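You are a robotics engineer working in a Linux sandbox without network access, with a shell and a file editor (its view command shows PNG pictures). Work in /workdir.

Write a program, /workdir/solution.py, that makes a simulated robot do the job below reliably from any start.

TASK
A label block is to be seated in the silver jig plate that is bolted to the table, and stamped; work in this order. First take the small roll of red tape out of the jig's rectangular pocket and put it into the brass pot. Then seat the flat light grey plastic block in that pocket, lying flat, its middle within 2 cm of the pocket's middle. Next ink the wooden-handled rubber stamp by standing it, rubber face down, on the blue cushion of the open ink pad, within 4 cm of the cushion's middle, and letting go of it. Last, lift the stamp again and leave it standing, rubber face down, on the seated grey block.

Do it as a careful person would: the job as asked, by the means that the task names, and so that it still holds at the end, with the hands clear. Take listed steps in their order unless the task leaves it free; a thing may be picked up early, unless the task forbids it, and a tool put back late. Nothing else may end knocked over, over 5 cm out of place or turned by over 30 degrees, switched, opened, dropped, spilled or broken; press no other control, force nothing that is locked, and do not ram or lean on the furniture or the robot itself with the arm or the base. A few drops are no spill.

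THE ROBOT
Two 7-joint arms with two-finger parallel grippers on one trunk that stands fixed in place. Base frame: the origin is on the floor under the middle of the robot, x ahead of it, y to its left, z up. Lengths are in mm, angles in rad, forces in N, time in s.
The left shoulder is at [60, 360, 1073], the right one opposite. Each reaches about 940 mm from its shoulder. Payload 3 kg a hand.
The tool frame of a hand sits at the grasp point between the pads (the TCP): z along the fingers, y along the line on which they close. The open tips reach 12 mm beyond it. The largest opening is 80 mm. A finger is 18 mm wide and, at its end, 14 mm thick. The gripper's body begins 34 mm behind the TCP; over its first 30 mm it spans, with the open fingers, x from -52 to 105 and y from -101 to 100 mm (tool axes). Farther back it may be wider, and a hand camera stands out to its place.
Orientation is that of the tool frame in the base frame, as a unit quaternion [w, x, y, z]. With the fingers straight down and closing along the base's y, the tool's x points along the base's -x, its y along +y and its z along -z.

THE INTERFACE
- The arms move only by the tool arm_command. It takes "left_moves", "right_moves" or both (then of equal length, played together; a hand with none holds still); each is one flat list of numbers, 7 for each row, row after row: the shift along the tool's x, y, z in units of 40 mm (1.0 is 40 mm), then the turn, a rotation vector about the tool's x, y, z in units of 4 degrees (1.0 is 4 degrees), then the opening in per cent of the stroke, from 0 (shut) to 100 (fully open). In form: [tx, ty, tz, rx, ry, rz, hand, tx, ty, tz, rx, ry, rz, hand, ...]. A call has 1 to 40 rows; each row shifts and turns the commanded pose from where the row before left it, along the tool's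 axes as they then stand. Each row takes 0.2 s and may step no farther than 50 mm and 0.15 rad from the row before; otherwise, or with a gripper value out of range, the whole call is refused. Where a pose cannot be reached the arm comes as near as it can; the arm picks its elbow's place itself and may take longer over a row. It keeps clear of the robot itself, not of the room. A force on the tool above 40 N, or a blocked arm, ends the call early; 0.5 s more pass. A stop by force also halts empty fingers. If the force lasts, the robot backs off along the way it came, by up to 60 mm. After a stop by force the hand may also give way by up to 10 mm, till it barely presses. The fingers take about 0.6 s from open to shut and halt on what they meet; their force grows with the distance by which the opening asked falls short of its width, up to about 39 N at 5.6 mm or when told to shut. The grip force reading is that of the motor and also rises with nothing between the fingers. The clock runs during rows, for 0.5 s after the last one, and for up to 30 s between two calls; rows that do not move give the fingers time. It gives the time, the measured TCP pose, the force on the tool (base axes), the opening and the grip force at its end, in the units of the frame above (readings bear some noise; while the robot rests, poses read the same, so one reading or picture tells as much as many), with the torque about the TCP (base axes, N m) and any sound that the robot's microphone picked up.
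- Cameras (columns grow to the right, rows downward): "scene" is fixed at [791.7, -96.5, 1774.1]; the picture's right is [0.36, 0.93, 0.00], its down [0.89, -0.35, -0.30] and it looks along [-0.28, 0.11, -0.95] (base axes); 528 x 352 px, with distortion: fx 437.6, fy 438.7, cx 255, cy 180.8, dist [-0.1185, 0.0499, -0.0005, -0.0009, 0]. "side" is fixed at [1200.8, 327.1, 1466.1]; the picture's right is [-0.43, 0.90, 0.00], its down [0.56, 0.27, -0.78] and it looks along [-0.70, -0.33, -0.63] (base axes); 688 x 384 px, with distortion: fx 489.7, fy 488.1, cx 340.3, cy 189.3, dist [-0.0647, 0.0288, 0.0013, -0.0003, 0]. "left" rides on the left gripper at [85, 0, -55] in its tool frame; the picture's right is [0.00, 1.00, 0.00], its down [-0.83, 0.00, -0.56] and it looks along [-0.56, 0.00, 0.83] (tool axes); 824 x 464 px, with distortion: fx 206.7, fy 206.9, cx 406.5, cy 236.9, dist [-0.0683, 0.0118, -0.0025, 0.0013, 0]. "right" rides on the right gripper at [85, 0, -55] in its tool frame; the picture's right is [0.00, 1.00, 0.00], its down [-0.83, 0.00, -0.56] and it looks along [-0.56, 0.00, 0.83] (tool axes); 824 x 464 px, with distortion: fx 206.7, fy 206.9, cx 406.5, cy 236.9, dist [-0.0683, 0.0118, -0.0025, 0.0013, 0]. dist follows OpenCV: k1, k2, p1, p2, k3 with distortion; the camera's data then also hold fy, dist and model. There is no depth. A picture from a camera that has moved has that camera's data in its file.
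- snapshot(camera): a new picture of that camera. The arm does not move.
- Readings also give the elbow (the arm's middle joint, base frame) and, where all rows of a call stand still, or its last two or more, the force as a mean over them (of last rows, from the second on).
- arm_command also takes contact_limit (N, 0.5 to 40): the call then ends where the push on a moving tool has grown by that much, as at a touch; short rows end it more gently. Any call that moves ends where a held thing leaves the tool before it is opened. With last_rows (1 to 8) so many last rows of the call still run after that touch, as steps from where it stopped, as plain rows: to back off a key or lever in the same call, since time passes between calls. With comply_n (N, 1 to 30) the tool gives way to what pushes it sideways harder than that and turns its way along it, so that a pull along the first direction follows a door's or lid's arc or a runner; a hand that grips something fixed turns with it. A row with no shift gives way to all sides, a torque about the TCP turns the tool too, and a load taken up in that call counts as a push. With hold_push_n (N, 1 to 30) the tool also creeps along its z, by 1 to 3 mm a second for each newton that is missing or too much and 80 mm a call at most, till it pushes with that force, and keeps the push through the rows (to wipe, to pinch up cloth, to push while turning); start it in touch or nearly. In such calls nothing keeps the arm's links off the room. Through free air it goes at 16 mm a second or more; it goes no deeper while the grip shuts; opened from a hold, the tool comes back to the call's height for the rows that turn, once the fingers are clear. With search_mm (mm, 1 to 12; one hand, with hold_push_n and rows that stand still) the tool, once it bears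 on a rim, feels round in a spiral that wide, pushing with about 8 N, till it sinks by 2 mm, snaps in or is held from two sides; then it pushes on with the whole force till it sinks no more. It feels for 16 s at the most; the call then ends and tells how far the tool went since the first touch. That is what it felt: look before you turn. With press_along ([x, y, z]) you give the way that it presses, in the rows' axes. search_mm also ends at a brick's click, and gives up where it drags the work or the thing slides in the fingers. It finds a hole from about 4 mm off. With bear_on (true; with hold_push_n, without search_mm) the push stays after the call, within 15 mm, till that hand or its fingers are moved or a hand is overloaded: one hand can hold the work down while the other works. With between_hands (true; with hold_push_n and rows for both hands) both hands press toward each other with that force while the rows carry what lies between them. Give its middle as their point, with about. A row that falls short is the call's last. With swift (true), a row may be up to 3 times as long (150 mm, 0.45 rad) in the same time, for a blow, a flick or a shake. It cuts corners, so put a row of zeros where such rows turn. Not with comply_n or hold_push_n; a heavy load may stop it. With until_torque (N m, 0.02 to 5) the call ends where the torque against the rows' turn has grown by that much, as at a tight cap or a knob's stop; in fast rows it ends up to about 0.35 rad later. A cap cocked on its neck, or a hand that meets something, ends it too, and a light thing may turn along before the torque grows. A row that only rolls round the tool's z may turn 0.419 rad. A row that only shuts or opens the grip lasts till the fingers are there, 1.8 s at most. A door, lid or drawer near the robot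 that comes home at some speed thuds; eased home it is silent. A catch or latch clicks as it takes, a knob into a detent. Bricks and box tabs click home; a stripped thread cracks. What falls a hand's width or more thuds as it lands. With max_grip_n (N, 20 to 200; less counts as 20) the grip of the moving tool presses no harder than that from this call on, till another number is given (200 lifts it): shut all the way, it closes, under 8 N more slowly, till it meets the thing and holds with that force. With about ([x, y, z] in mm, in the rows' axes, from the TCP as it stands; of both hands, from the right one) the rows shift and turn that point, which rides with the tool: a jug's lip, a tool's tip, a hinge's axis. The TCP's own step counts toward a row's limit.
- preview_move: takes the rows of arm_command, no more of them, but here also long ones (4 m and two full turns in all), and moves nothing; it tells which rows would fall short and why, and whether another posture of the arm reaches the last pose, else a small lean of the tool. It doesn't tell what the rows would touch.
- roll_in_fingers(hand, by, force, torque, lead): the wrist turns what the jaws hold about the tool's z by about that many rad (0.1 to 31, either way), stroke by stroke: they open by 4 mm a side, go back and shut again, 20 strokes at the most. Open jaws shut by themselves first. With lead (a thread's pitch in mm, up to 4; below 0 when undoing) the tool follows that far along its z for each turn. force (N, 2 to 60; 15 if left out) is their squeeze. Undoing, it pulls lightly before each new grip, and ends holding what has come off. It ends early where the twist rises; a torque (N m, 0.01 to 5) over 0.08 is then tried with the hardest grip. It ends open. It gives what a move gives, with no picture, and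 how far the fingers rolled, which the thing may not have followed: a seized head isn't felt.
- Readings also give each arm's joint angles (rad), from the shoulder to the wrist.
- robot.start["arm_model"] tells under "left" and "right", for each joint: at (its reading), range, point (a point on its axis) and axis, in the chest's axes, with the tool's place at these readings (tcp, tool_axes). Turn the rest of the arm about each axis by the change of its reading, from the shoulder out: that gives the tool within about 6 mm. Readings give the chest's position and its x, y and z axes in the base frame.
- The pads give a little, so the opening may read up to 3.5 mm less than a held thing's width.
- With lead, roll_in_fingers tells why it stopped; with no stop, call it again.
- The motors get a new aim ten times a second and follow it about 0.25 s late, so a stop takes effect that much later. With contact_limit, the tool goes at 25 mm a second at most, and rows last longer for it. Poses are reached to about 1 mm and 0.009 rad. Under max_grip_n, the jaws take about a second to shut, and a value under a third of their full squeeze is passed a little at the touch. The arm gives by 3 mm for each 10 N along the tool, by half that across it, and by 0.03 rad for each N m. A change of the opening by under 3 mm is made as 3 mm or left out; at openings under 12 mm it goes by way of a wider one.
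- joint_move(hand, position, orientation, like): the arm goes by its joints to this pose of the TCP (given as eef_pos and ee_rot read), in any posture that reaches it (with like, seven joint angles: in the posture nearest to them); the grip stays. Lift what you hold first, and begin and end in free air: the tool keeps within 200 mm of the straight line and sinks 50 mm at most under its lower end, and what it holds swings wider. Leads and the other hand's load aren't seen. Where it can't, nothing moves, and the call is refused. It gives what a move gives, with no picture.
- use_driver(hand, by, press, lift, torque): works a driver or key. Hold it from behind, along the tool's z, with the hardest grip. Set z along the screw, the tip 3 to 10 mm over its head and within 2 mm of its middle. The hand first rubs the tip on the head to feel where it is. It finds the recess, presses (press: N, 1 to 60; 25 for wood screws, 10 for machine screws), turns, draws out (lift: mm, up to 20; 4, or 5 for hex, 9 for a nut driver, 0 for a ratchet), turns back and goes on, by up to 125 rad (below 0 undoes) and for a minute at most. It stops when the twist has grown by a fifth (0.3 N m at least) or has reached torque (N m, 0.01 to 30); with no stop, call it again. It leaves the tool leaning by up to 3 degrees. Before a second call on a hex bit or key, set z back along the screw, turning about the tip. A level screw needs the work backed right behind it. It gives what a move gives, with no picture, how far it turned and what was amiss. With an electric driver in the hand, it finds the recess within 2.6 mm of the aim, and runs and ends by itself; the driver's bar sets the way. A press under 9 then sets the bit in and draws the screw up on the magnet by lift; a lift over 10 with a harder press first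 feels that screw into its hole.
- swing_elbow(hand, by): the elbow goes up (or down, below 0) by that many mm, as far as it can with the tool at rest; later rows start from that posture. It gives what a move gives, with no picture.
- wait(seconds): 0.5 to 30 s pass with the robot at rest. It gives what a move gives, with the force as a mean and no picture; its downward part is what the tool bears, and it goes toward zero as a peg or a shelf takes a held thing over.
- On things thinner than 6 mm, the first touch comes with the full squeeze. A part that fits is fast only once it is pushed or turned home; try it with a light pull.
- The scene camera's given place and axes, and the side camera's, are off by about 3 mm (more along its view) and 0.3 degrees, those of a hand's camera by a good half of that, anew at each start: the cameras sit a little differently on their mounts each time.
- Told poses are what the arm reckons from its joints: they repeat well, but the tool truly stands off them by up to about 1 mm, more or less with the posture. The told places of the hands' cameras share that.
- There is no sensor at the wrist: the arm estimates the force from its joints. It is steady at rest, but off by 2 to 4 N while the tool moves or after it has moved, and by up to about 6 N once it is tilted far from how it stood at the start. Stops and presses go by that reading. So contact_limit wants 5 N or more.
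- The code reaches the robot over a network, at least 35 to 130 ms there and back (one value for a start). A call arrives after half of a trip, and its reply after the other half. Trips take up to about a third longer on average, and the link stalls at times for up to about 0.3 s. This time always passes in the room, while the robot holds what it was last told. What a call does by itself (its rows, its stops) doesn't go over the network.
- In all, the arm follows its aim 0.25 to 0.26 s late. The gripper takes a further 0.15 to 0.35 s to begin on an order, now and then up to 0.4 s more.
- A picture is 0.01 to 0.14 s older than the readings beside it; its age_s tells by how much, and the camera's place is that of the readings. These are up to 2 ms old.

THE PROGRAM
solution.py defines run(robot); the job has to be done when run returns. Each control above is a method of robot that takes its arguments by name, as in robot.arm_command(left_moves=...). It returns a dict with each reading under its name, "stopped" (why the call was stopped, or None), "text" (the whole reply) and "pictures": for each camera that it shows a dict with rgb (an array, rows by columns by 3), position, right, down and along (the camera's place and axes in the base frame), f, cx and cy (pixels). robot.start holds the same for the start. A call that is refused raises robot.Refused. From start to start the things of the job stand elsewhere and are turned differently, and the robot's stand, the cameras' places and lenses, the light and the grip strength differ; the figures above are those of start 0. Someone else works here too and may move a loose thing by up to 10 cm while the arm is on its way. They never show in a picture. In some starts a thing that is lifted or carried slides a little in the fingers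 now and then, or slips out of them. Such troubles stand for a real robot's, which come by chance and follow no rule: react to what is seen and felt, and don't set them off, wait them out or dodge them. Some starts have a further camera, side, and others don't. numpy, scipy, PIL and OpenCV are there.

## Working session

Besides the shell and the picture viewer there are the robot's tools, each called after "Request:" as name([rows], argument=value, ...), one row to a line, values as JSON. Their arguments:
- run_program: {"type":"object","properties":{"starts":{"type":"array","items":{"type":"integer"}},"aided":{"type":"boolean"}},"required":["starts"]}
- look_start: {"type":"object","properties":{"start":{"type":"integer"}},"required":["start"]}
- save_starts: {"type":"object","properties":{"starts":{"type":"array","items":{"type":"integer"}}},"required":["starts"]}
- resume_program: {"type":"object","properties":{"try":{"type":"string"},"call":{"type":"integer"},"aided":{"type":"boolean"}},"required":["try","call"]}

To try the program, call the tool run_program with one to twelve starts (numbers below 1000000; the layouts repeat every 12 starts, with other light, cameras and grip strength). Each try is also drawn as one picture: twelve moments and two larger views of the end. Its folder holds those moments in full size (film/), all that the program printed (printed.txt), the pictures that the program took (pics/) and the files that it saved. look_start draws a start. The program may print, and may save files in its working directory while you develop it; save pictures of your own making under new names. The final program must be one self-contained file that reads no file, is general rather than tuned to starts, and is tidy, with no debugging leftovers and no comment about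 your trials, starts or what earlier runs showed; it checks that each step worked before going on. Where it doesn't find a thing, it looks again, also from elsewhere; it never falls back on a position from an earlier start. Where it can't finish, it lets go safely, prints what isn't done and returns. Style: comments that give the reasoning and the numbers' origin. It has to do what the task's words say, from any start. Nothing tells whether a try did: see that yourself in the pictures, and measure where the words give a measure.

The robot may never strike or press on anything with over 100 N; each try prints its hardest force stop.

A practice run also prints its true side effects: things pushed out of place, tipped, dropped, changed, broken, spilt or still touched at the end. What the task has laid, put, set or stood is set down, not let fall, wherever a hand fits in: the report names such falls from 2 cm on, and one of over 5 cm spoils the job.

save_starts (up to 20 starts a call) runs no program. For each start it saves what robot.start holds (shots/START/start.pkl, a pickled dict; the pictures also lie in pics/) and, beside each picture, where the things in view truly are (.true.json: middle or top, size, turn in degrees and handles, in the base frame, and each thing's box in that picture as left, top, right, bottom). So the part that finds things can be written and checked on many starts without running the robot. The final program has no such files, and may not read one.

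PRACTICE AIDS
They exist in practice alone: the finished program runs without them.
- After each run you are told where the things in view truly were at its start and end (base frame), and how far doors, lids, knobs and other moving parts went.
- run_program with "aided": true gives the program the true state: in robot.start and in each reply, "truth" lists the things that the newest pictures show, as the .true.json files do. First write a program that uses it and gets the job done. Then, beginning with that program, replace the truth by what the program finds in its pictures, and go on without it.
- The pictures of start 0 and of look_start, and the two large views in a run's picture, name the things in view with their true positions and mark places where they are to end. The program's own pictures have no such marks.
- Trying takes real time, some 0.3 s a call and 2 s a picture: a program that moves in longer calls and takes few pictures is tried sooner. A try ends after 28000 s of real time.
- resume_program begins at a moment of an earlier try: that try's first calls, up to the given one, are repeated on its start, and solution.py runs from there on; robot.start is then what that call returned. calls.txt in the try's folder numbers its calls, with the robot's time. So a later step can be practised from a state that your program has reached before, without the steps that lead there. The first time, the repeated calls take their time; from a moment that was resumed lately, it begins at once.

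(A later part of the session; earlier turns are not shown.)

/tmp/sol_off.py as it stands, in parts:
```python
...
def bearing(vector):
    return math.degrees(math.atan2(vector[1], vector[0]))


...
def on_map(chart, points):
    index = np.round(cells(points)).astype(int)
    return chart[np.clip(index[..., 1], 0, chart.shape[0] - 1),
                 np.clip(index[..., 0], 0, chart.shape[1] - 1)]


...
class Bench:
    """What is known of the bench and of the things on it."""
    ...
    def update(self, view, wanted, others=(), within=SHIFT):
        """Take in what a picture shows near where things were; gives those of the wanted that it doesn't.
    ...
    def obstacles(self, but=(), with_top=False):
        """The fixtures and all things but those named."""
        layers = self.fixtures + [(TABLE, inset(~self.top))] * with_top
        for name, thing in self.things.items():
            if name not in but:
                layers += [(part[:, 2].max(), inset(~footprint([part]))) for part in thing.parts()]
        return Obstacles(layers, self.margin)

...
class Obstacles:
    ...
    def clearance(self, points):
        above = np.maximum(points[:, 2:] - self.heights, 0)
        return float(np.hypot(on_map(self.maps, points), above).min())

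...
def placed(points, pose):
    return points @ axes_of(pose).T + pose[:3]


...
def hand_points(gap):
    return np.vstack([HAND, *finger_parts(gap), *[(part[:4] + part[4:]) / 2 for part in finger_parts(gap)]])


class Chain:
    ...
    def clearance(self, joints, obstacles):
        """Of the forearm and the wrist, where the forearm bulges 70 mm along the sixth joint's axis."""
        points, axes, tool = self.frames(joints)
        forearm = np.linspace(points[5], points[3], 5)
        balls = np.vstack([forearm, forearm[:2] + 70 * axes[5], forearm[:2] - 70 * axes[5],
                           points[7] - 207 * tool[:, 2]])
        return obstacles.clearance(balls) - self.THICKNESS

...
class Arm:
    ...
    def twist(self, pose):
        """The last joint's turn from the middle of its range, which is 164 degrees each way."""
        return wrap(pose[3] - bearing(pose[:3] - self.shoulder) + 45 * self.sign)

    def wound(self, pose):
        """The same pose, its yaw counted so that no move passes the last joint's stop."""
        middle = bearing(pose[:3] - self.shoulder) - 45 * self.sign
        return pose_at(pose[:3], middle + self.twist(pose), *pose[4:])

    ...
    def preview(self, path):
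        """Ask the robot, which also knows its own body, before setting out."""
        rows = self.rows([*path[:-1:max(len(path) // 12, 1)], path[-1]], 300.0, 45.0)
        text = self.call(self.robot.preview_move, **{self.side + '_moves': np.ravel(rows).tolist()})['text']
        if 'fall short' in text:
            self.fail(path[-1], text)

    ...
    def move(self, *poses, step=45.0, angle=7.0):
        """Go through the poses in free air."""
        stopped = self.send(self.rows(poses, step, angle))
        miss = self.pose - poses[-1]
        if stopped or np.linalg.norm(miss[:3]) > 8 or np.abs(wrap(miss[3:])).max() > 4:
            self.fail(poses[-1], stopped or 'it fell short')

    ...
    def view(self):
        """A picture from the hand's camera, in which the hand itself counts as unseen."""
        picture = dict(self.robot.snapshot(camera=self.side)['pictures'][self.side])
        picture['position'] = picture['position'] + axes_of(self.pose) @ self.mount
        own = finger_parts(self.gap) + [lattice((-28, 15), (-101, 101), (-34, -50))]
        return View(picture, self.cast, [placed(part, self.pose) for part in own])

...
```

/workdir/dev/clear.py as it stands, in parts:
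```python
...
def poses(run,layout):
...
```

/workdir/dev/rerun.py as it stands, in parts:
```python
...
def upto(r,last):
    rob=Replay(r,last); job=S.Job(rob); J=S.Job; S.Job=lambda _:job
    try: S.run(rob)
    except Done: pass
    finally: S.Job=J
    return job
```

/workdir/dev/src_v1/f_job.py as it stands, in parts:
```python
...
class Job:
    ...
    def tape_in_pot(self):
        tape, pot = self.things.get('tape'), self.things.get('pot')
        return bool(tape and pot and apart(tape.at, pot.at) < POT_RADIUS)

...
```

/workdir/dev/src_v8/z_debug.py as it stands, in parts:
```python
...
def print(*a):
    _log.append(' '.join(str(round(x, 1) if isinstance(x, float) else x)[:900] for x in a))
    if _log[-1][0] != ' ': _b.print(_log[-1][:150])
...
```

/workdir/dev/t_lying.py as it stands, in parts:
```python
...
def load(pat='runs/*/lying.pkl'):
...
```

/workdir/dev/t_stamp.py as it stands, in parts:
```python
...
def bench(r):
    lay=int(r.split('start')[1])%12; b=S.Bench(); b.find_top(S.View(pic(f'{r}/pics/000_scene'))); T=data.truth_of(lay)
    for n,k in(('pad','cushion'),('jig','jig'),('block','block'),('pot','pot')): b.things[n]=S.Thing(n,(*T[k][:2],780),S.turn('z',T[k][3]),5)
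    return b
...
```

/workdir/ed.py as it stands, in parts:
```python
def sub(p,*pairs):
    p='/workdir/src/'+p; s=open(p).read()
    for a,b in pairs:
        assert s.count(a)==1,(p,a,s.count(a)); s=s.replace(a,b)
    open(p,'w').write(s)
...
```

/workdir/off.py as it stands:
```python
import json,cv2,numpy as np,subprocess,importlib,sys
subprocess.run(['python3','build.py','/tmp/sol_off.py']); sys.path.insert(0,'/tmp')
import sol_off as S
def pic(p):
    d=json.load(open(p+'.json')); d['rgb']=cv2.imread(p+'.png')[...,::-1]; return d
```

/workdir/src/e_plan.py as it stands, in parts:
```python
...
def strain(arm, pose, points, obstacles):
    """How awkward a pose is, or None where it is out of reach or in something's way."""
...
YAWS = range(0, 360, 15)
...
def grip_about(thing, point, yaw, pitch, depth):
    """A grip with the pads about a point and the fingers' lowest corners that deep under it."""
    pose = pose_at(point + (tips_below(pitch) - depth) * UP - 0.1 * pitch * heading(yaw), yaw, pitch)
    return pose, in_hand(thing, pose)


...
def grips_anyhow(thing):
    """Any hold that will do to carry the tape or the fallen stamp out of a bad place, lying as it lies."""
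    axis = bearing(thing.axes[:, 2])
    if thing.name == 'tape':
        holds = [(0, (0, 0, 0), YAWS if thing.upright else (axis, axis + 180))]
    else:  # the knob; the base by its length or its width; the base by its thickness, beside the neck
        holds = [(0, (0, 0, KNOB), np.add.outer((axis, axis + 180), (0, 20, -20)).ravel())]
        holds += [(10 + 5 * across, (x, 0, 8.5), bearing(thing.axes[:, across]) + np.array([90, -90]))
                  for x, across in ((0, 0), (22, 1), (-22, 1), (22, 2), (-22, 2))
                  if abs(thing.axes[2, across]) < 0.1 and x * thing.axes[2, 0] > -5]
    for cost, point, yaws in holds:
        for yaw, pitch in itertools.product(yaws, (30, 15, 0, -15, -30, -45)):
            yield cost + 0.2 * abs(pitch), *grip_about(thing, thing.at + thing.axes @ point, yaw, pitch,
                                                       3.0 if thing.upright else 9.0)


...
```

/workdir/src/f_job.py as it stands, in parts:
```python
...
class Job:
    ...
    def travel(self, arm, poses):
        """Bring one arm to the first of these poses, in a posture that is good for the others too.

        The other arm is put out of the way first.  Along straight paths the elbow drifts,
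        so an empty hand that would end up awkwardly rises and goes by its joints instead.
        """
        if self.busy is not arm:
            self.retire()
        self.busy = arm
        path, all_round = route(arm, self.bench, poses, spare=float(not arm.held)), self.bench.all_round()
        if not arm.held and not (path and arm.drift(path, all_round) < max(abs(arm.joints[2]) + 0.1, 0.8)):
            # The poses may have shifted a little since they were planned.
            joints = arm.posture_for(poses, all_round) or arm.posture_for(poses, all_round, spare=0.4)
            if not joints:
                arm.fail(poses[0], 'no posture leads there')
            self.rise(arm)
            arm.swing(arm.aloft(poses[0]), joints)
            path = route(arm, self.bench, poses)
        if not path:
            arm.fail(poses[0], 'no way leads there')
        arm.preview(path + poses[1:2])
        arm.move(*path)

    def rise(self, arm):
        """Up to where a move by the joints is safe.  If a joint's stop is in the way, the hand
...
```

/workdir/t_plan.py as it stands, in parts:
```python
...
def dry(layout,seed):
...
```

```bash
cd /workdir; d=runs/047_start6214; python3 - <<'E'
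import cv2,numpy as np
d='/workdir/runs/047_start6214/pics/'
a=cv2.resize(cv2.imread(d+'102_scene.png'),(696,464)); b=cv2.imread(d+'108_left.png')
cv2.imwrite('/tmp/m.png',np.hstack([a,b]))
E
cat dev/rerun.py; ls shots | tr '\n' ' ' | cut -c1-400
```

```text
# replays a debug run's replies into the program, offline
import sys,glob,pickle; sys.path.insert(0,'/workdir')
from off import *
np.set_printoptions(precision=1,suppress=True,linewidth=200)
class Done(BaseException): pass
class Replay:
    class Refused(Exception): pass
    def __init__(s,r,last):
        s.start=pickle.load(open(f"shots/{r.split('start')[1]}/start.pkl",'rb')); s.calls=pickle.load(open(f'{r}/calls.pkl','rb')); s.n=0; s.last=last
        s.pics=iter([f[:-4] for f in sorted(glob.glob(f'{r}/pics/*.png')) if '/000_' not in f])
    def __getattr__(s,k):
        def g(**kw):
            if s.n>=s.last: raise Done
            n,kind,_,x=s.calls[s.n]; s.n+=1; assert kind==k,(n,kind,k)
            if k=='snapshot': return {'pictures':{kw['camera']:pic(next(s.pics))}}
            return {**x,'text':'ok'}
        return g
def upto(r,last):
    rob=Replay(r,last); job=S.Job(rob); J=S.Job; S.Job=lambda _:job
    try: S.run(rob)
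    except Done: pass
    finally: S.Job=J
    return job
0 1 10 1000 1040 1041 1042 1043 1044 1045 1046 1047 1048 1049 1050 1051 11 12 123456 13 14 15 16 17 18 19 2 20 2003 21 22 23 234567 24 25 26 27 28 29 3 30 3000 3001 3002 3003 3004 3005 3006 3007 3008 3009 3010 3011 3012 3013 3014 3015 3016 3017 3018 3019 3020 3021 3022 3023 3024 3025 3026 3027 3028 3029 3030 3031 3032 3033 3034 3035 3036 3037 3038 3039 3040 3041 3042 3043 3044 3045 3046 3047 3048 
```

View /tmp/m.png

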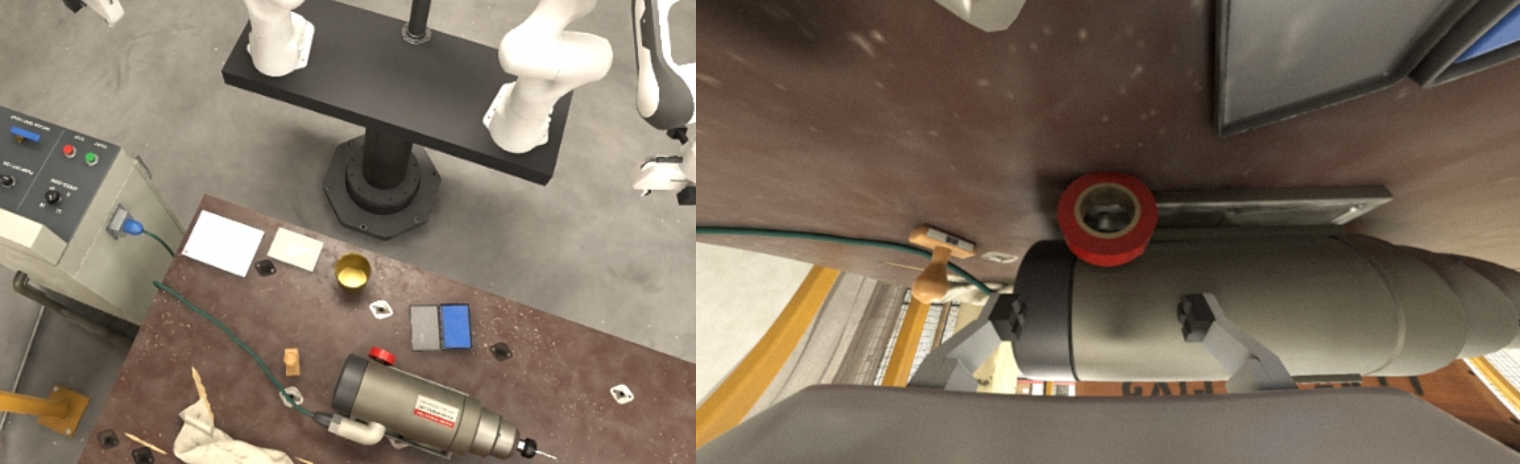

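Request:
save_starts(starts=[6214])

```text
shots/6214: start.pkl, pics/000_scene.true.json, pics/000_right.true.json, pics/000_left.true.json, pics/000_side.true.json
```

```bash
cd /workdir; cat > /tmp/t_r.py <<'E'
import sys; sys.path.insert(0,'/workdir'); sys.path.insert(0,'/workdir/dev')
from rerun import *
import pickle
_f=S.Bench.find_coloured
S.Bench.find_coloured=lambda self,view,name,l,w: None if view.at[2]>1500 and name in('pot','stamp','tape') and name not in self.things else _f(self,view,name,l,w)
S.print=lambda *a:None
job=upto('runs/047_start6214',91); b=job.bench; t=b.things['tape']; print(t.at,S.bearing(t.axes[:,2]),b.margin)
pickle.dump((b,[(a.reading) for a in job.arms]),open('/tmp/b6214.pkl','wb'))
for h,m in b.fixtures[:4]:
    print(h,[int(S.on_map(m,np.array([x,208.]))) for x in range(760,830,5)])
ob=b.obstacles(['tape']); ax=S.bearing(t.axes[:,2])
for yaw in(ax,ax+180):
  for pitch in(45,30,-30,-45,-60,-65):
    pose,held=S.grip_about(t,t.at,yaw,pitch,9.); P=S.placed(S.hand_points(80),pose)
    print(round(yaw),pitch,pose[:3],'hand',round(ob.clearance(P[:len(S.HAND)])),'fing',round(ob.clearance(P[len(S.HAND):])),'low',round(P[:,2].min()),[S.strain(a,a.wound(pose),S.hand_points(80),ob) for a in job.arms],[round(a.twist(pose)) for a in job.arms])
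E
OMP_NUM_THREADS=1 python3 /tmp/t_r.py
```

```text
[790.3 208.3 811. ] -4.545262429783196 1.0
850.0 [40, 35, 30, 25, 20, 15, 10, 7, 5, 0, 0, 0, 0, 0]
875.0 [45, 40, 35, 30, 25, 20, 15, 10, 5, 0, 0, 0, 0, 0]
900.0 [50, 45, 40, 35, 30, 25, 20, 15, 10, 5, 0, 0, 0, 0]
925.0 [55, 50, 45, 40, 35, 30, 25, 20, 15, 10, 5, 0, 0, 0]
-5 45 [785.8 208.7 816.8] hand 0 fing 0 low 782 [None, None] [-88, 52]
-5 30 [787.3 208.5 816.9] hand 0 fing 0 low 802 [None, None] [-88, 52]
-5 -30 [793.3 208.1 816.9] hand 0 fing 0 low 802 [None, None] [-87, 52]
-5 -45 [794.8 208.  816.8] hand 0 fing 0 low 802 [None, None] [-87, 52]
-5 -60 [796.3 207.8 815.8] hand 0 fing 0 low 793 [None, None] [-87, 52]
-5 -65 [796.8 207.8 815.2] hand 0 fing 0 low 787 [None, None] [-87, 52]
175 45 [794.8 208.  816.8] hand 0 fing 0 low 782 [None, None] [93, -128]
175 30 [793.3 208.1 816.9] hand 0 fing 0 low 802 [None, None] [93, -128]
175 -30 [787.3 208.5 816.9] hand 0 fing 0 low 802 [None, None] [92, -128]
175 -45 [785.8 208.7 816.8] hand 3 fing 0 low 802 [None, None] [92, -128]
175 -60 [784.3 208.8 815.8] hand 7 fing 0 low 793 [None, None] [92, -128]
175 -65 [783.8 208.8 815.2] hand 5 fing 0 low 787 [None, None] [92, -128]
```

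```bash
cd /workdir; python3 - <<'E'
from ed import sub
sub('e_plan.py',
("""    if thing.name == 'tape':
        holds = [(0, (0, 0, 0), YAWS if thing.upright else (axis, axis + 180))]
""","""    if thing.name == 'tape' and thing.upright:
        holds = [(0, (0, 0, 0), YAWS)]
    elif thing.name == 'tape':  # if it has rolled against something, the free half of its rim will do
        holds = [(2 * abs(offset), (0, 0, offset), (axis, axis + 180)) for offset in (0, 6, -6)]
"""),
("itertools.product(yaws, (30, 15, 0, -15, -30, -45)):","itertools.product(yaws, (30, 15, 0, -15, -30, -45, -55)):"))
sub('f_job.py',
("""        arm.preview(path + poses[1:2])
        arm.move(*path)
""","""        arm.preview(path + poses[1:2])
        # A load goes at 75 mm a second: what slips out keeps its speed, and would roll far or tip over.
        arm.move(*path, step=15.0 if arm.held else 45.0)
"""))
E
grep -n "between(start, via" src/e_plan.py
cat > /tmp/t_r2.py <<'E'
import sys; sys.path.insert(0,'/workdir'); sys.argv=['x','-v']
import t_plan as P, pickle, numpy as np
S=P.S; b0,_=pickle.load(open('/tmp/b6214.pkl','rb'))
def hook(job,f):
    job.things.update(b0.things); job.bench.fixtures=b0.fixtures; job.bench.bare=b0.bare; job.still_to_do=lambda:['tape']*(not job.bench.tape_in_pot())
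P.HOOK=hook; P.dry(6214%12,0)
E
OMP_NUM_THREADS=1 python3 /tmp/t_r2.py 2>&1 | cut -c1-200
```

```text
83:        path = np.array([start, *between(start, via, 25.0, 7.0), *between(via, goal, 25.0, 7.0)])
10:0 All done. tL tR  press 0 hops 0 rows 285 link 58 fix 21 cpu 7 trouble 2  A setback: no hand can take the tape on.
A setback: no hand can take the tape on.
 pick tape left [ 779.  209.  816. -185.  -55.    0.]
  down [] [ 764.  -80.  876. -155.  -55.    0.]
 pick tape right [775. -75. 836. 115.   0.   0.]
  down ['pot'] [633.  81. 933. 120.   0.  -0.]
All done.
```

```bash
cd /workdir; sed -i 's/# A load goes at 75 mm a second: what slips out/# A load goes at 75 mm a second at most: what slips out/' src/f_job.py; cp -r src dev/src_v9; python3 build.py solution.py src/z_debug.py; python3 -c "import solution"; grep -l "slipped" runs/0[2-4]*/printed.txt | sed 's/.*start//; s/\/.*//' | sort -n | uniq -c | awk '{printf "%s(%s) ",$2,$1}'; awk 'length>120{print FILENAME": "FNR}' src/[a-f]*.py
```

```text
0(1) 8(1) 10(2) 14(1) 17(1) 20(1) 24(1) 25(1) 32(1) 43(1) 48(1) 53(1) 1002(2) 1007(1) 3008(2) 3010(1) 3041(1) 5009(1) 6012(1) 6113(1) 6214(1) 6618(2) 
```

Request:
run_program(starts=[10,1002,3008,5009,6012,6113,6214,6618], aided=true)

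```text
start 10: the program ran to its end; ended at 294 s after 166 calls; force stops 0; side effects: none; picture: runs/049_start10/film.png
truly, at the start (base frame, mm): insulating tape middle [660.0, -231.0, 799.0], turned -90.0 degrees; brass oil pot middle [634.0, 80.0, 820.0], turned -131.0 degrees; plastic test coupon middle [612.0, -76.0, 786.0], turned -90.0 degrees; pocket of the coupon jig top [660.0, -250.0, 790.0], turned -90.0 degrees; rubber stamp middle [871.0, 18.0, 819.0], turned -155.0 degrees; ink pad top [661.0, 350.0, 794.0], turned -159.0 degrees; ink pad middle [674.0, 316.0, 788.0], turned -159.0 degrees; spindle tool middle [899.0, 323.0, 849.0], turned 43.0 degrees; green start button middle [590.0, -635.0, 873.0], slid to -0.0 (shut 0.0, open 5.0)
truly, at the end (base frame, mm): insulating tape middle [635.0, 81.0, 814.0], turned -90.0 degrees; brass oil pot middle [634.0, 80.0, 820.0], turned -131.0 degrees; plastic test coupon middle [660.0, -251.0, 796.0], turned -89.0 degrees; pocket of the coupon jig top [660.0, -250.0, 790.0], turned -90.0 degrees; rubber stamp middle [661.0, -251.0, 841.0], turned -93.0 degrees; ink pad top [661.0, 350.0, 794.0], turned -159.0 degrees; green start button middle [590.0, -635.0, 873.0], slid to -0.0 (shut 0.0, open 5.0); red stop button middle [590.0, -700.0, 873.0], slid to -0.0 (shut 0.0, open 5.0); vacuum valve lever middle [595.0, -828.0, 889.0], turned to 0.0 degrees (shut 0.0, open 90.0)
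truly, parts that move: green start button slides from 0 (shut) to 5 (open) mm: -0 at the start, -0 to -0 on the way, -0 at the end; red stop button slides from 0 (shut) to 5 (open) mm: -0 at the start, -0 to -0 on the way, -0 at the end; vacuum valve lever turns from 0 (shut) to 90 (open) degrees: 0 at the start, 0 to 0 on the way, 0 at the end; speed dial turns from 0 (shut) to 270 (open) degrees: 90 at the start, 90 to 90 on the way, 90 at the end; spindle shaft turns from 0 (shut) to 360 (open) degrees: 0 at the start, 0 to 0 on the way, 0 at the end
All done.
END t 294.3 calls 166 cpu 40

start 1002: the program ran to its end; ended at 357 s after 193 calls; force stops 0; side effects: none; picture: runs/049_start1002/film.png
truly, at the start (base frame, mm): insulating tape middle [611.0, -208.0, 799.0], turned 176.0 degrees; brass oil pot middle [626.0, 147.0, 820.0], turned -98.0 degrees; plastic test coupon middle [567.0, -52.0, 786.0], turned -90.0 degrees; pocket of the coupon jig top [610.0, -200.0, 790.0], turned -90.0 degrees; rubber stamp middle [829.0, 102.0, 819.0], turned 112.0 degrees; ink pad top [671.0, 446.0, 794.0], turned 30.0 degrees; spindle tool middle [849.0, 373.0, 849.0], turned 43.0 degrees; ink pad middle [653.0, 477.0, 788.0], turned 30.0 degrees
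truly, at the end (base frame, mm): insulating tape middle [627.0, 145.0, 815.0], turned 151.0 degrees; brass oil pot middle [626.0, 147.0, 820.0], turned -98.0 degrees; plastic test coupon middle [612.0, -200.0, 796.0], turned -90.0 degrees; pocket of the coupon jig top [610.0, -200.0, 790.0], turned -90.0 degrees; rubber stamp middle [613.0, -199.0, 841.0], turned 89.0 degrees; ink pad top [671.0, 446.0, 794.0], turned 30.0 degrees; red stop button middle [540.0, -650.0, 873.0], slid to -0.0 (shut 0.0, open 5.0); green start button middle [540.0, -585.0, 873.0], slid to -0.0 (shut 0.0, open 5.0); vacuum valve lever middle [545.0, -778.0, 889.0], turned to 0.0 degrees (shut 0.0, open 90.0); speed dial middle [670.0, -620.0, 874.0], turned to 90.0 degrees (shut 0.0, open 270.0); vacuum pump switch middle [670.0, -760.0, 877.0], turned to 0.0 degrees (shut 0.0, open 90.0)
truly, parts that move: red stop button slides from 0 (shut) to 5 (open) mm: -0 at the start, -0 to -0 on the way, -0 at the end; green start button slides from 0 (shut) to 5 (open) mm: -0 at the start, -0 to -0 on the way, -0 at the end; vacuum valve lever turns from 0 (shut) to 90 (open) degrees: 0 at the start, 0 to 0 on the way, 0 at the end; speed dial turns from 0 (shut) to 270 (open) degrees: 90 at the start, 90 to 90 on the way, 90 at the end; vacuum pump switch turns from 0 (shut) to 90 (open) degrees: 0 at the start, 0 to 0 on the way, 0 at the end; spindle shaft turns from 0 (shut) to 360 (open) degrees: 0 at the start, 0 to 0 on the way, 0 at the end
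A setback: the tape slipped out of the fingers.
All done.
END t 357.1 calls 193 cpu 54

start 3008: the program ran to its end; ended at 268 s after 144 calls; force stops 0; side effects: none; picture: runs/049_start3008/film.png
truly, at the start (base frame, mm): insulating tape middle [648.0, -246.0, 799.0], turned 135.0 degrees; brass oil pot middle [670.0, 100.0, 820.0], turned -90.0 degrees; plastic test coupon middle [597.0, -47.0, 786.0], turned -90.0 degrees; pocket of the coupon jig top [660.0, -250.0, 790.0], turned -90.0 degrees; rubber stamp middle [854.0, 10.0, 819.0], turned 4.0 degrees; ink pad top [696.0, 220.0, 794.0], turned 30.0 degrees; ink pad middle [678.0, 251.0, 788.0], turned 30.0 degrees; spindle tool middle [899.0, 323.0, 849.0], turned 43.0 degrees; green start button middle [590.0, -635.0, 873.0], slid to -0.0 (shut 0.0, open 5.0)
truly, at the end (base frame, mm): insulating tape middle [672.0, 102.0, 814.0], turned 30.0 degrees; brass oil pot middle [670.0, 100.0, 820.0], turned -90.0 degrees; plastic test coupon middle [662.0, -249.0, 796.0], turned -90.0 degrees; pocket of the coupon jig top [660.0, -250.0, 790.0], turned -90.0 degrees; rubber stamp middle [661.0, -253.0, 841.0], turned 77.0 degrees; ink pad top [696.0, 220.0, 794.0], turned 30.0 degrees; green start button middle [590.0, -635.0, 873.0], slid to -0.0 (shut 0.0, open 5.0); red stop button middle [590.0, -700.0, 873.0], slid to -0.0 (shut 0.0, open 5.0); vacuum valve lever middle [595.0, -828.0, 889.0], turned to 0.0 degrees (shut 0.0, open 90.0)
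truly, parts that move: green start button slides from 0 (shut) to 5 (open) mm: -0 at the start, -0 to -0 on the way, -0 at the end; red stop button slides from 0 (shut) to 5 (open) mm: -0 at the start, -0 to -0 on the way, -0 at the end; vacuum valve lever turns from 0 (shut) to 90 (open) degrees: 0 at the start, 0 to 0 on the way, 0 at the end; speed dial turns from 0 (shut) to 270 (open) degrees: 90 at the start, 90 to 90 on the way, 90 at the end; spindle shaft turns from 0 (shut) to 360 (open) degrees: 0 at the start, 0 to 0 on the way, 0 at the end
All done.
END t 267.5 calls 144 cpu 39

start 5009: the program ran to its end; ended at 283 s after 164 calls; force stops 0; side effects: none; picture: runs/049_start5009/film.png
truly, at the start (base frame, mm): insulating tape middle [256.0, -609.0, 799.0], turned 52.0 degrees; brass oil pot middle [531.0, -472.0, 820.0], turned -46.0 degrees; plastic test coupon middle [353.0, -408.0, 786.0], turned -135.0 degrees; pocket of the coupon jig top [255.0, -608.0, 790.0], turned -135.0 degrees; rubber stamp middle [612.0, -522.0, 819.0], turned -61.0 degrees; ink pad top [560.0, -189.0, 794.0], turned -159.0 degrees; green start button middle [-67.0, -831.0, 873.0], slid to -0.0 (shut 0.0, open 5.0); speed dial middle [0.0, -948.0, 874.0], turned to 90.0 degrees (shut 0.0, open 270.0); red stop button middle [-113.0, -877.0, 873.0], slid to -0.0 (shut 0.0, open 5.0); vacuum pump switch middle [-99.0, -1047.0, 877.0], turned to 0.0 degrees (shut 0.0, open 90.0); spindle plug middle [68.0, -823.0, 700.0], turned 135.0 degrees; vacuum valve lever middle [-200.0, -971.0, 889.0], turned to 0.0 degrees (shut 0.0, open 90.0)
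truly, at the end (base frame, mm): insulating tape middle [534.0, -472.0, 814.0], turned 180.0 degrees; brass oil pot middle [531.0, -472.0, 820.0], turned -46.0 degrees; plastic test coupon middle [254.0, -606.0, 796.0], turned 45.0 degrees; pocket of the coupon jig top [255.0, -608.0, 790.0], turned -135.0 degrees; rubber stamp middle [255.0, -608.0, 841.0], turned -134.0 degrees; ink pad top [560.0, -189.0, 794.0], turned -159.0 degrees; green start button middle [-67.0, -831.0, 873.0], slid to -0.0 (shut 0.0, open 5.0); speed dial middle [0.0, -948.0, 874.0], turned to 90.0 degrees (shut 0.0, open 270.0); red stop button middle [-113.0, -877.0, 873.0], slid to -0.0 (shut 0.0, open 5.0); vacuum pump switch middle [-99.0, -1047.0, 877.0], turned to 0.0 degrees (shut 0.0, open 90.0); vacuum valve lever middle [-200.0, -971.0, 889.0], turned to 0.0 degrees (shut 0.0, open 90.0)
truly, parts that move: green start button slides from 0 (shut) to 5 (open) mm: -0 at the start, -0 to -0 on the way, -0 at the end; speed dial turns from 0 (shut) to 270 (open) degrees: 90 at the start, 90 to 90 on the way, 90 at the end; red stop button slides from 0 (shut) to 5 (open) mm: -0 at the start, -0 to -0 on the way, -0 at the end; vacuum pump switch turns from 0 (shut) to 90 (open) degrees: 0 at the start, 0 to 0 on the way, 0 at the end; vacuum valve lever turns from 0 (shut) to 90 (open) degrees: 0 at the start, 0 to 0 on the way, 0 at the end; spindle shaft turns from 0 (shut) to 360 (open) degrees: 0 at the start, 0 to 0 on the way, 0 at the end
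A setback: the pad is not where it was.
All done.
END t 282.9 calls 164 cpu 39

start 6012: the program ran to its end; ended at 287 s after 155 calls; force stops 0; side effects: none; picture: runs/049_start6012/film.png
truly, at the start (base frame, mm): insulating tape middle [656.0, -194.0, 799.0], turned 28.0 degrees; brass oil pot middle [682.0, 135.0, 820.0], turned 138.0 degrees; plastic test coupon middle [630.0, -14.0, 786.0], turned -90.0 degrees; pocket of the coupon jig top [660.0, -200.0, 790.0], turned -90.0 degrees; rubber stamp middle [802.0, 83.0, 819.0], turned -7.0 degrees; ink pad top [635.0, 288.0, 794.0], turned 38.0 degrees; ink pad middle [612.0, 317.0, 788.0], turned 38.0 degrees; spindle tool middle [899.0, 373.0, 849.0], turned 43.0 degrees
truly, at the end (base frame, mm): insulating tape middle [679.0, 135.0, 814.0], turned 180.0 degrees; brass oil pot middle [682.0, 135.0, 820.0], turned 138.0 degrees; plastic test coupon middle [660.0, -199.0, 796.0], turned -92.0 degrees; pocket of the coupon jig top [660.0, -200.0, 790.0], turned -90.0 degrees; rubber stamp middle [656.0, -198.0, 841.0], turned 94.0 degrees; ink pad top [635.0, 288.0, 794.0], turned 38.0 degrees; red stop button middle [590.0, -650.0, 873.0], slid to -0.0 (shut 0.0, open 5.0); green start button middle [590.0, -585.0, 873.0], slid to -0.0 (shut 0.0, open 5.0); vacuum valve lever middle [595.0, -778.0, 889.0], turned to 0.0 degrees (shut 0.0, open 90.0)
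truly, parts that move: red stop button slides from 0 (shut) to 5 (open) mm: -0 at the start, -0 to -0 on the way, -0 at the end; green start button slides from 0 (shut) to 5 (open) mm: -0 at the start, -0 to -0 on the way, -0 at the end; vacuum valve lever turns from 0 (shut) to 90 (open) degrees: 0 at the start, 0 to 0 on the way, 0 at the end; speed dial turns from 0 (shut) to 270 (open) degrees: 90 at the start, 90 to 90 on the way, 90 at the end; spindle shaft turns from 0 (shut) to 360 (open) degrees: 0 at the start, 0 to 0 on the way, 0 at the end
All done.
END t 286.6 calls 155 cpu 36

start 6113: the program ran to its end; ended at 248 s after 138 calls; force stops 0; side effects: none; picture: runs/049_start6113/film.png
truly, at the start (base frame, mm): insulating tape middle [256.0, -609.0, 799.0], turned 52.0 degrees; brass oil pot middle [531.0, -472.0, 820.0], turned -46.0 degrees; plastic test coupon middle [353.0, -408.0, 786.0], turned -135.0 degrees; pocket of the coupon jig top [255.0, -608.0, 790.0], turned -135.0 degrees; rubber stamp middle [612.0, -522.0, 819.0], turned -61.0 degrees; ink pad top [560.0, -189.0, 794.0], turned -159.0 degrees; green start button middle [-67.0, -831.0, 873.0], slid to -0.0 (shut 0.0, open 5.0); speed dial middle [0.0, -948.0, 874.0], turned to 90.0 degrees (shut 0.0, open 270.0); red stop button middle [-113.0, -877.0, 873.0], slid to -0.0 (shut 0.0, open 5.0); ink pad middle [573.0, -223.0, 788.0], turned -159.0 degrees; vacuum pump switch middle [-99.0, -1047.0, 877.0], turned to 0.0 degrees (shut 0.0, open 90.0); vacuum valve lever middle [-200.0, -971.0, 889.0], turned to 0.0 degrees (shut 0.0, open 90.0)
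truly, at the end (base frame, mm): insulating tape middle [534.0, -473.0, 815.0], turned 180.0 degrees; brass oil pot middle [531.0, -472.0, 820.0], turned -46.0 degrees; plastic test coupon middle [253.0, -607.0, 796.0], turned 45.0 degrees; pocket of the coupon jig top [255.0, -608.0, 790.0], turned -135.0 degrees; rubber stamp middle [255.0, -609.0, 841.0], turned 43.0 degrees; ink pad top [560.0, -189.0, 794.0], turned -159.0 degrees; green start button middle [-67.0, -831.0, 873.0], slid to -0.0 (shut 0.0, open 5.0); speed dial middle [0.0, -948.0, 874.0], turned to 90.0 degrees (shut 0.0, open 270.0); red stop button middle [-113.0, -877.0, 873.0], slid to -0.0 (shut 0.0, open 5.0); vacuum pump switch middle [-99.0, -1047.0, 877.0], turned to 0.0 degrees (shut 0.0, open 90.0); vacuum valve lever middle [-200.0, -971.0, 889.0], turned to 0.0 degrees (shut 0.0, open 90.0)
truly, parts that move: green start button slides from 0 (shut) to 5 (open) mm: -0 at the start, -0 to -0 on the way, -0 at the end; speed dial turns from 0 (shut) to 270 (open) degrees: 90 at the start, 90 to 90 on the way, 90 at the end; red stop button slides from 0 (shut) to 5 (open) mm: -0 at the start, -0 to -0 on the way, -0 at the end; vacuum pump switch turns from 0 (shut) to 90 (open) degrees: 0 at the start, 0 to 0 on the way, 0 at the end; vacuum valve lever turns from 0 (shut) to 90 (open) degrees: 0 at the start, 0 to 0 on the way, 0 at the end; spindle shaft turns from 0 (shut) to 360 (open) degrees: 0 at the start, 0 to 0 on the way, 0 at the end
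All done.
END t 248.2 calls 138 cpu 35

start 6214: the program ran to its end; ended at 278 s after 154 calls; force stops 0; side effects: none; picture: runs/049_start6214/film.png
truly, at the start (base frame, mm): insulating tape middle [660.0, -231.0, 799.0], turned -90.0 degrees; brass oil pot middle [634.0, 80.0, 820.0], turned -131.0 degrees; plastic test coupon middle [612.0, -76.0, 786.0], turned -90.0 degrees; pocket of the coupon jig top [660.0, -250.0, 790.0], turned -90.0 degrees; rubber stamp middle [871.0, 18.0, 819.0], turned -155.0 degrees; ink pad top [661.0, 350.0, 794.0], turned -159.0 degrees; ink pad middle [674.0, 316.0, 788.0], turned -159.0 degrees; spindle tool middle [899.0, 323.0, 849.0], turned 43.0 degrees
truly, at the end (base frame, mm): insulating tape middle [635.0, 80.0, 814.0], turned -150.0 degrees; brass oil pot middle [634.0, 80.0, 820.0], turned -131.0 degrees; plastic test coupon middle [662.0, -250.0, 796.0], turned -90.0 degrees; pocket of the coupon jig top [660.0, -250.0, 790.0], turned -90.0 degrees; rubber stamp middle [658.0, -249.0, 841.0], turned -94.0 degrees; ink pad top [661.0, 350.0, 794.0], turned -159.0 degrees; green start button middle [590.0, -635.0, 873.0], slid to -0.0 (shut 0.0, open 5.0); red stop button middle [590.0, -700.0, 873.0], slid to -0.0 (shut 0.0, open 5.0); vacuum valve lever middle [595.0, -828.0, 889.0], turned to 0.0 degrees (shut 0.0, open 90.0)
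truly, parts that move: green start button slides from 0 (shut) to 5 (open) mm: -0 at the start, -0 to -0 on the way, -0 at the end; red stop button slides from 0 (shut) to 5 (open) mm: -0 at the start, -0 to -0 on the way, -0 at the end; vacuum valve lever turns from 0 (shut) to 90 (open) degrees: 0 at the start, 0 to 0 on the way, 0 at the end; speed dial turns from 0 (shut) to 270 (open) degrees: 90 at the start, 90 to 90 on the way, 90 at the end; spindle shaft turns from 0 (shut) to 360 (open) degrees: 0 at the start, 0 to 0 on the way, 0 at the end
All done.
END t 277.8 calls 154 cpu 38

start 6618: the program ran to its end; ended at 306 s after 159 calls; force stops 0; side effects: none; picture: runs/049_start6618/film.png
truly, at the start (base frame, mm): insulating tape middle [611.0, -208.0, 799.0], turned 176.0 degrees; brass oil pot middle [626.0, 147.0, 820.0], turned -98.0 degrees; plastic test coupon middle [567.0, -52.0, 786.0], turned -90.0 degrees; pocket of the coupon jig top [610.0, -200.0, 790.0], turned -90.0 degrees; rubber stamp middle [829.0, 102.0, 819.0], turned 112.0 degrees; ink pad top [671.0, 446.0, 794.0], turned 30.0 degrees; spindle tool middle [849.0, 373.0, 849.0], turned 43.0 degrees; ink pad middle [653.0, 477.0, 788.0], turned 30.0 degrees; green start button middle [540.0, -585.0, 873.0], slid to -0.0 (shut 0.0, open 5.0)
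truly, at the end (base frame, mm): insulating tape middle [626.0, 147.0, 815.0], turned 150.0 degrees; brass oil pot middle [626.0, 147.0, 820.0], turned -98.0 degrees; plastic test coupon middle [612.0, -202.0, 796.0], turned -90.0 degrees; pocket of the coupon jig top [610.0, -200.0, 790.0], turned -90.0 degrees; rubber stamp middle [612.0, -200.0, 841.0], turned 90.0 degrees; ink pad top [672.0, 446.0, 794.0], turned 30.0 degrees; red stop button middle [540.0, -650.0, 873.0], slid to -0.0 (shut 0.0, open 5.0); green start button middle [540.0, -585.0, 873.0], slid to -0.0 (shut 0.0, open 5.0); vacuum valve lever middle [545.0, -778.0, 889.0], turned to 0.0 degrees (shut 0.0, open 90.0); speed dial middle [670.0, -620.0, 874.0], turned to 90.0 degrees (shut 0.0, open 270.0); vacuum pump switch middle [670.0, -760.0, 877.0], turned to 0.0 degrees (shut 0.0, open 90.0)
truly, parts that move: green start button slides from 0 (shut) to 5 (open) mm: -0 at the start, -0 to -0 on the way, -0 at the end; red stop button slides from 0 (shut) to 5 (open) mm: -0 at the start, -0 to -0 on the way, -0 at the end; vacuum valve lever turns from 0 (shut) to 90 (open) degrees: 0 at the start, 0 to 0 on the way, 0 at the end; speed dial turns from 0 (shut) to 270 (open) degrees: 90 at the start, 90 to 90 on the way, 90 at the end; vacuum pump switch turns from 0 (shut) to 90 (open) degrees: 0 at the start, 0 to 0 on the way, 0 at the end; spindle shaft turns from 0 (shut) to 360 (open) degrees: 0 at the start, 0 to 0 on the way, 0 at the end
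A setback: the tape slipped out of the fingers.
All done.
END t 305.8 calls 159 cpu 45
```

```bash
cd /workdir; grep -v "hop \|see\[[0-9]*\]$" runs/049_start5009/log.txt | cut -c1-130 | sed -n '/transfer.*stamp pad/,$p' | head -24; for s in 10 6012; do echo == $s; grep -v "hop \|see\[[0-9]*\]$" runs/049_start$s/log.txt | cut -c1-130 | sed -n '/> scoop/,/transfer.*stamp pad/p' | head -20; done; for s in 1002 6618; do grep -B3 -A3 slipped runs/049_start$s/log.txt | cut -c1-110; done
```

```text
  > transfer [91] t=155 stamp pad
    see[94] | stamp e[2.8 1.1] 0.5d ±6
    see[97] | stamp e[-0.1  1.7] 0.9d ±6
  > pick [98] t=168 right [ 614.8 -520.9  840.   -90.   -55.     0. ]
  > set_down [102] t=176 right
      true stamp [ 561. -187.  856.] yaw -163 tilt 5  [106]
    hold stamp  err [ 1.7 -2.6  1.7] tilt 0 true 5
    see[106] MISSING ['pad']
      true stamp [ 561. -188.  926.] yaw -163 tilt 5  [108]
    see[108] MISSING ['pad']
    see[109] MISSING ['pad']
A setback: the pad is not where it was.
  > put_away [109] t=188 right
  > set_down [109] t=188 right
      true stamp [ 699. -147.  843.] yaw 177 tilt 5  [112]
    hold stamp  err [ 1.1 -2.6  1.4] tilt 0 true 5
    touch [114] short by [ 0.8  0.5 15.2]
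  > survey [119] t=203
      true stamp [ 700. -144.  819.] yaw 177 tilt 0  [122]
    see[122] | pad e[ 2.3 -0.1] -0.9d ±14
    see[125] | pad e[-2.7  0.2] -0.5d ±7
  > transfer [125] t=220 stamp pad
    see[128] | stamp e[ 1.  -0.4] 0.0d ±6
  > pick [129] t=224 right [ 701.  -144.4  840.   -30.     0.     0. ]
== 10
  > scoop [69] t=122 right -1
  > lay [78] t=140 right [ 651.9 -251.3  845.9   90.     0.    45. ]
    touch [81] short by [ 0.3  0.7 14.2]
  > settle_block [88] t=157
  > probe [88] t=157 [ 660.8 -251.4  790. ] 90.0
      true block [ 675. -250.  799.] yaw -91 tilt 4  [93]
    touch [97] short by [0.6 0.2 9.4]
    on jig [ -0. -17.] 0.0 err [ 1.8 -2.4]
  > probe [101] t=175 [ 660.8 -251.4  790. ] 90.0
    touch [108] short by [ 1.1  0.2 10.6]
    rub dz 5.6 by [-18.1  -0.2  -0.2]
  > probe [110] t=188 [ 660.8 -251.4  790. ] 90.0
      true block [ 660. -251.  796.] yaw -89 tilt 0  [113]
    touch [117] short by [-0.1  0.6  5.4]
  > transfer [118] t=197 stamp pad
== 6012
  > scoop [67] t=133 right -1
  > lay [76] t=152 right [ 650.2 -200.4  845.9   90.     0.    45. ]
    touch [79] short by [ 0.6 -0.  14.4]
  > settle_block [86] t=169
  > probe [86] t=169 [ 659.  -200.4  790. ] 90.0
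      true block [ 676. -200.  799.] yaw -90 tilt 4  [89]
    touch [93] short by [0.2 0.2 9.2]
    on jig [ -3. -17.] 0.0 err [-1.  -2.4]
  > probe [97] t=182 [ 659.  -200.4  790. ] 90.0
    touch [104] short by [ 1.1  0.4 10.7]
    rub dz 5.7 by [-18.1   2.6  -0.4]
  > probe [106] t=196 [ 659.  -200.4  790. ] 90.0
      true block [ 660. -199.  796.] yaw -92 tilt 0  [109]
    touch [113] short by [0.6 0.1 5.6]
  > transfer [114] t=205 stamp pad
  > pick [24] t=46 left [ 614.  -206.2  811.4 -120.    30.     0. ]
  > set_down [28] t=54 left
      STOP 30 stopped in row 12 (left hand): the held thing left the tool; the commanded pose is now the measu
A setback: the tape slipped out of the fingers.
  > survey [33] t=61
      true tape [ 672. -106.  799.] yaw 166 tilt 20  [36]
    see[36] | block e[-4.4 -4.4] -0.1d ±13 | pot e[-1.5 -5.6] ±13 | tape e[-3.8 -5.8] ±13
  > pick [24] t=43 left [ 608.  -206.3  811.4  -30.    30.     0. ]
  > set_down [28] t=51 left
      STOP 30 stopped in row 7 (left hand): the held thing left the tool; the commanded pose is now the measur
A setback: the tape slipped out of the fingers.
  > survey [33] t=58
      true tape [ 615. -171.  799.] yaw 160 tilt 0  [36]
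    see[36] | tape e[4.9 0.1] ±13 | stamp e[4.1 2.3] 0.7d ±13
```

```bash
cd /workdir; ls; ls runs | tail -20; wc -l src/*
```

```text
build.py
cls.py
data.py
dev
ed.py
geo.py
grid.py
lg.sh
mc.sh
mont.py
off.py
pics
runs
shots
solution.py
src
start0
summ.py
t_dbg.py
t_plan.py
t_scene.py
046_start6517
046_start6618
046_start6719
046_start6820
046_start6921
046_start7022
046_start7123
047_start3099
047_start3101
047_start3103
047_start6214
047_start6618
049_start10
049_start1002
049_start3008
049_start5009
049_start6012
049_start6113
049_start6214
049_start6618
   133 src/a_head.py
   240 src/b_vision.py
   378 src/c_bench.py
   353 src/d_arm.py
   300 src/e_plan.py
   660 src/f_job.py
   102 src/z_debug.py
  2166 total
```

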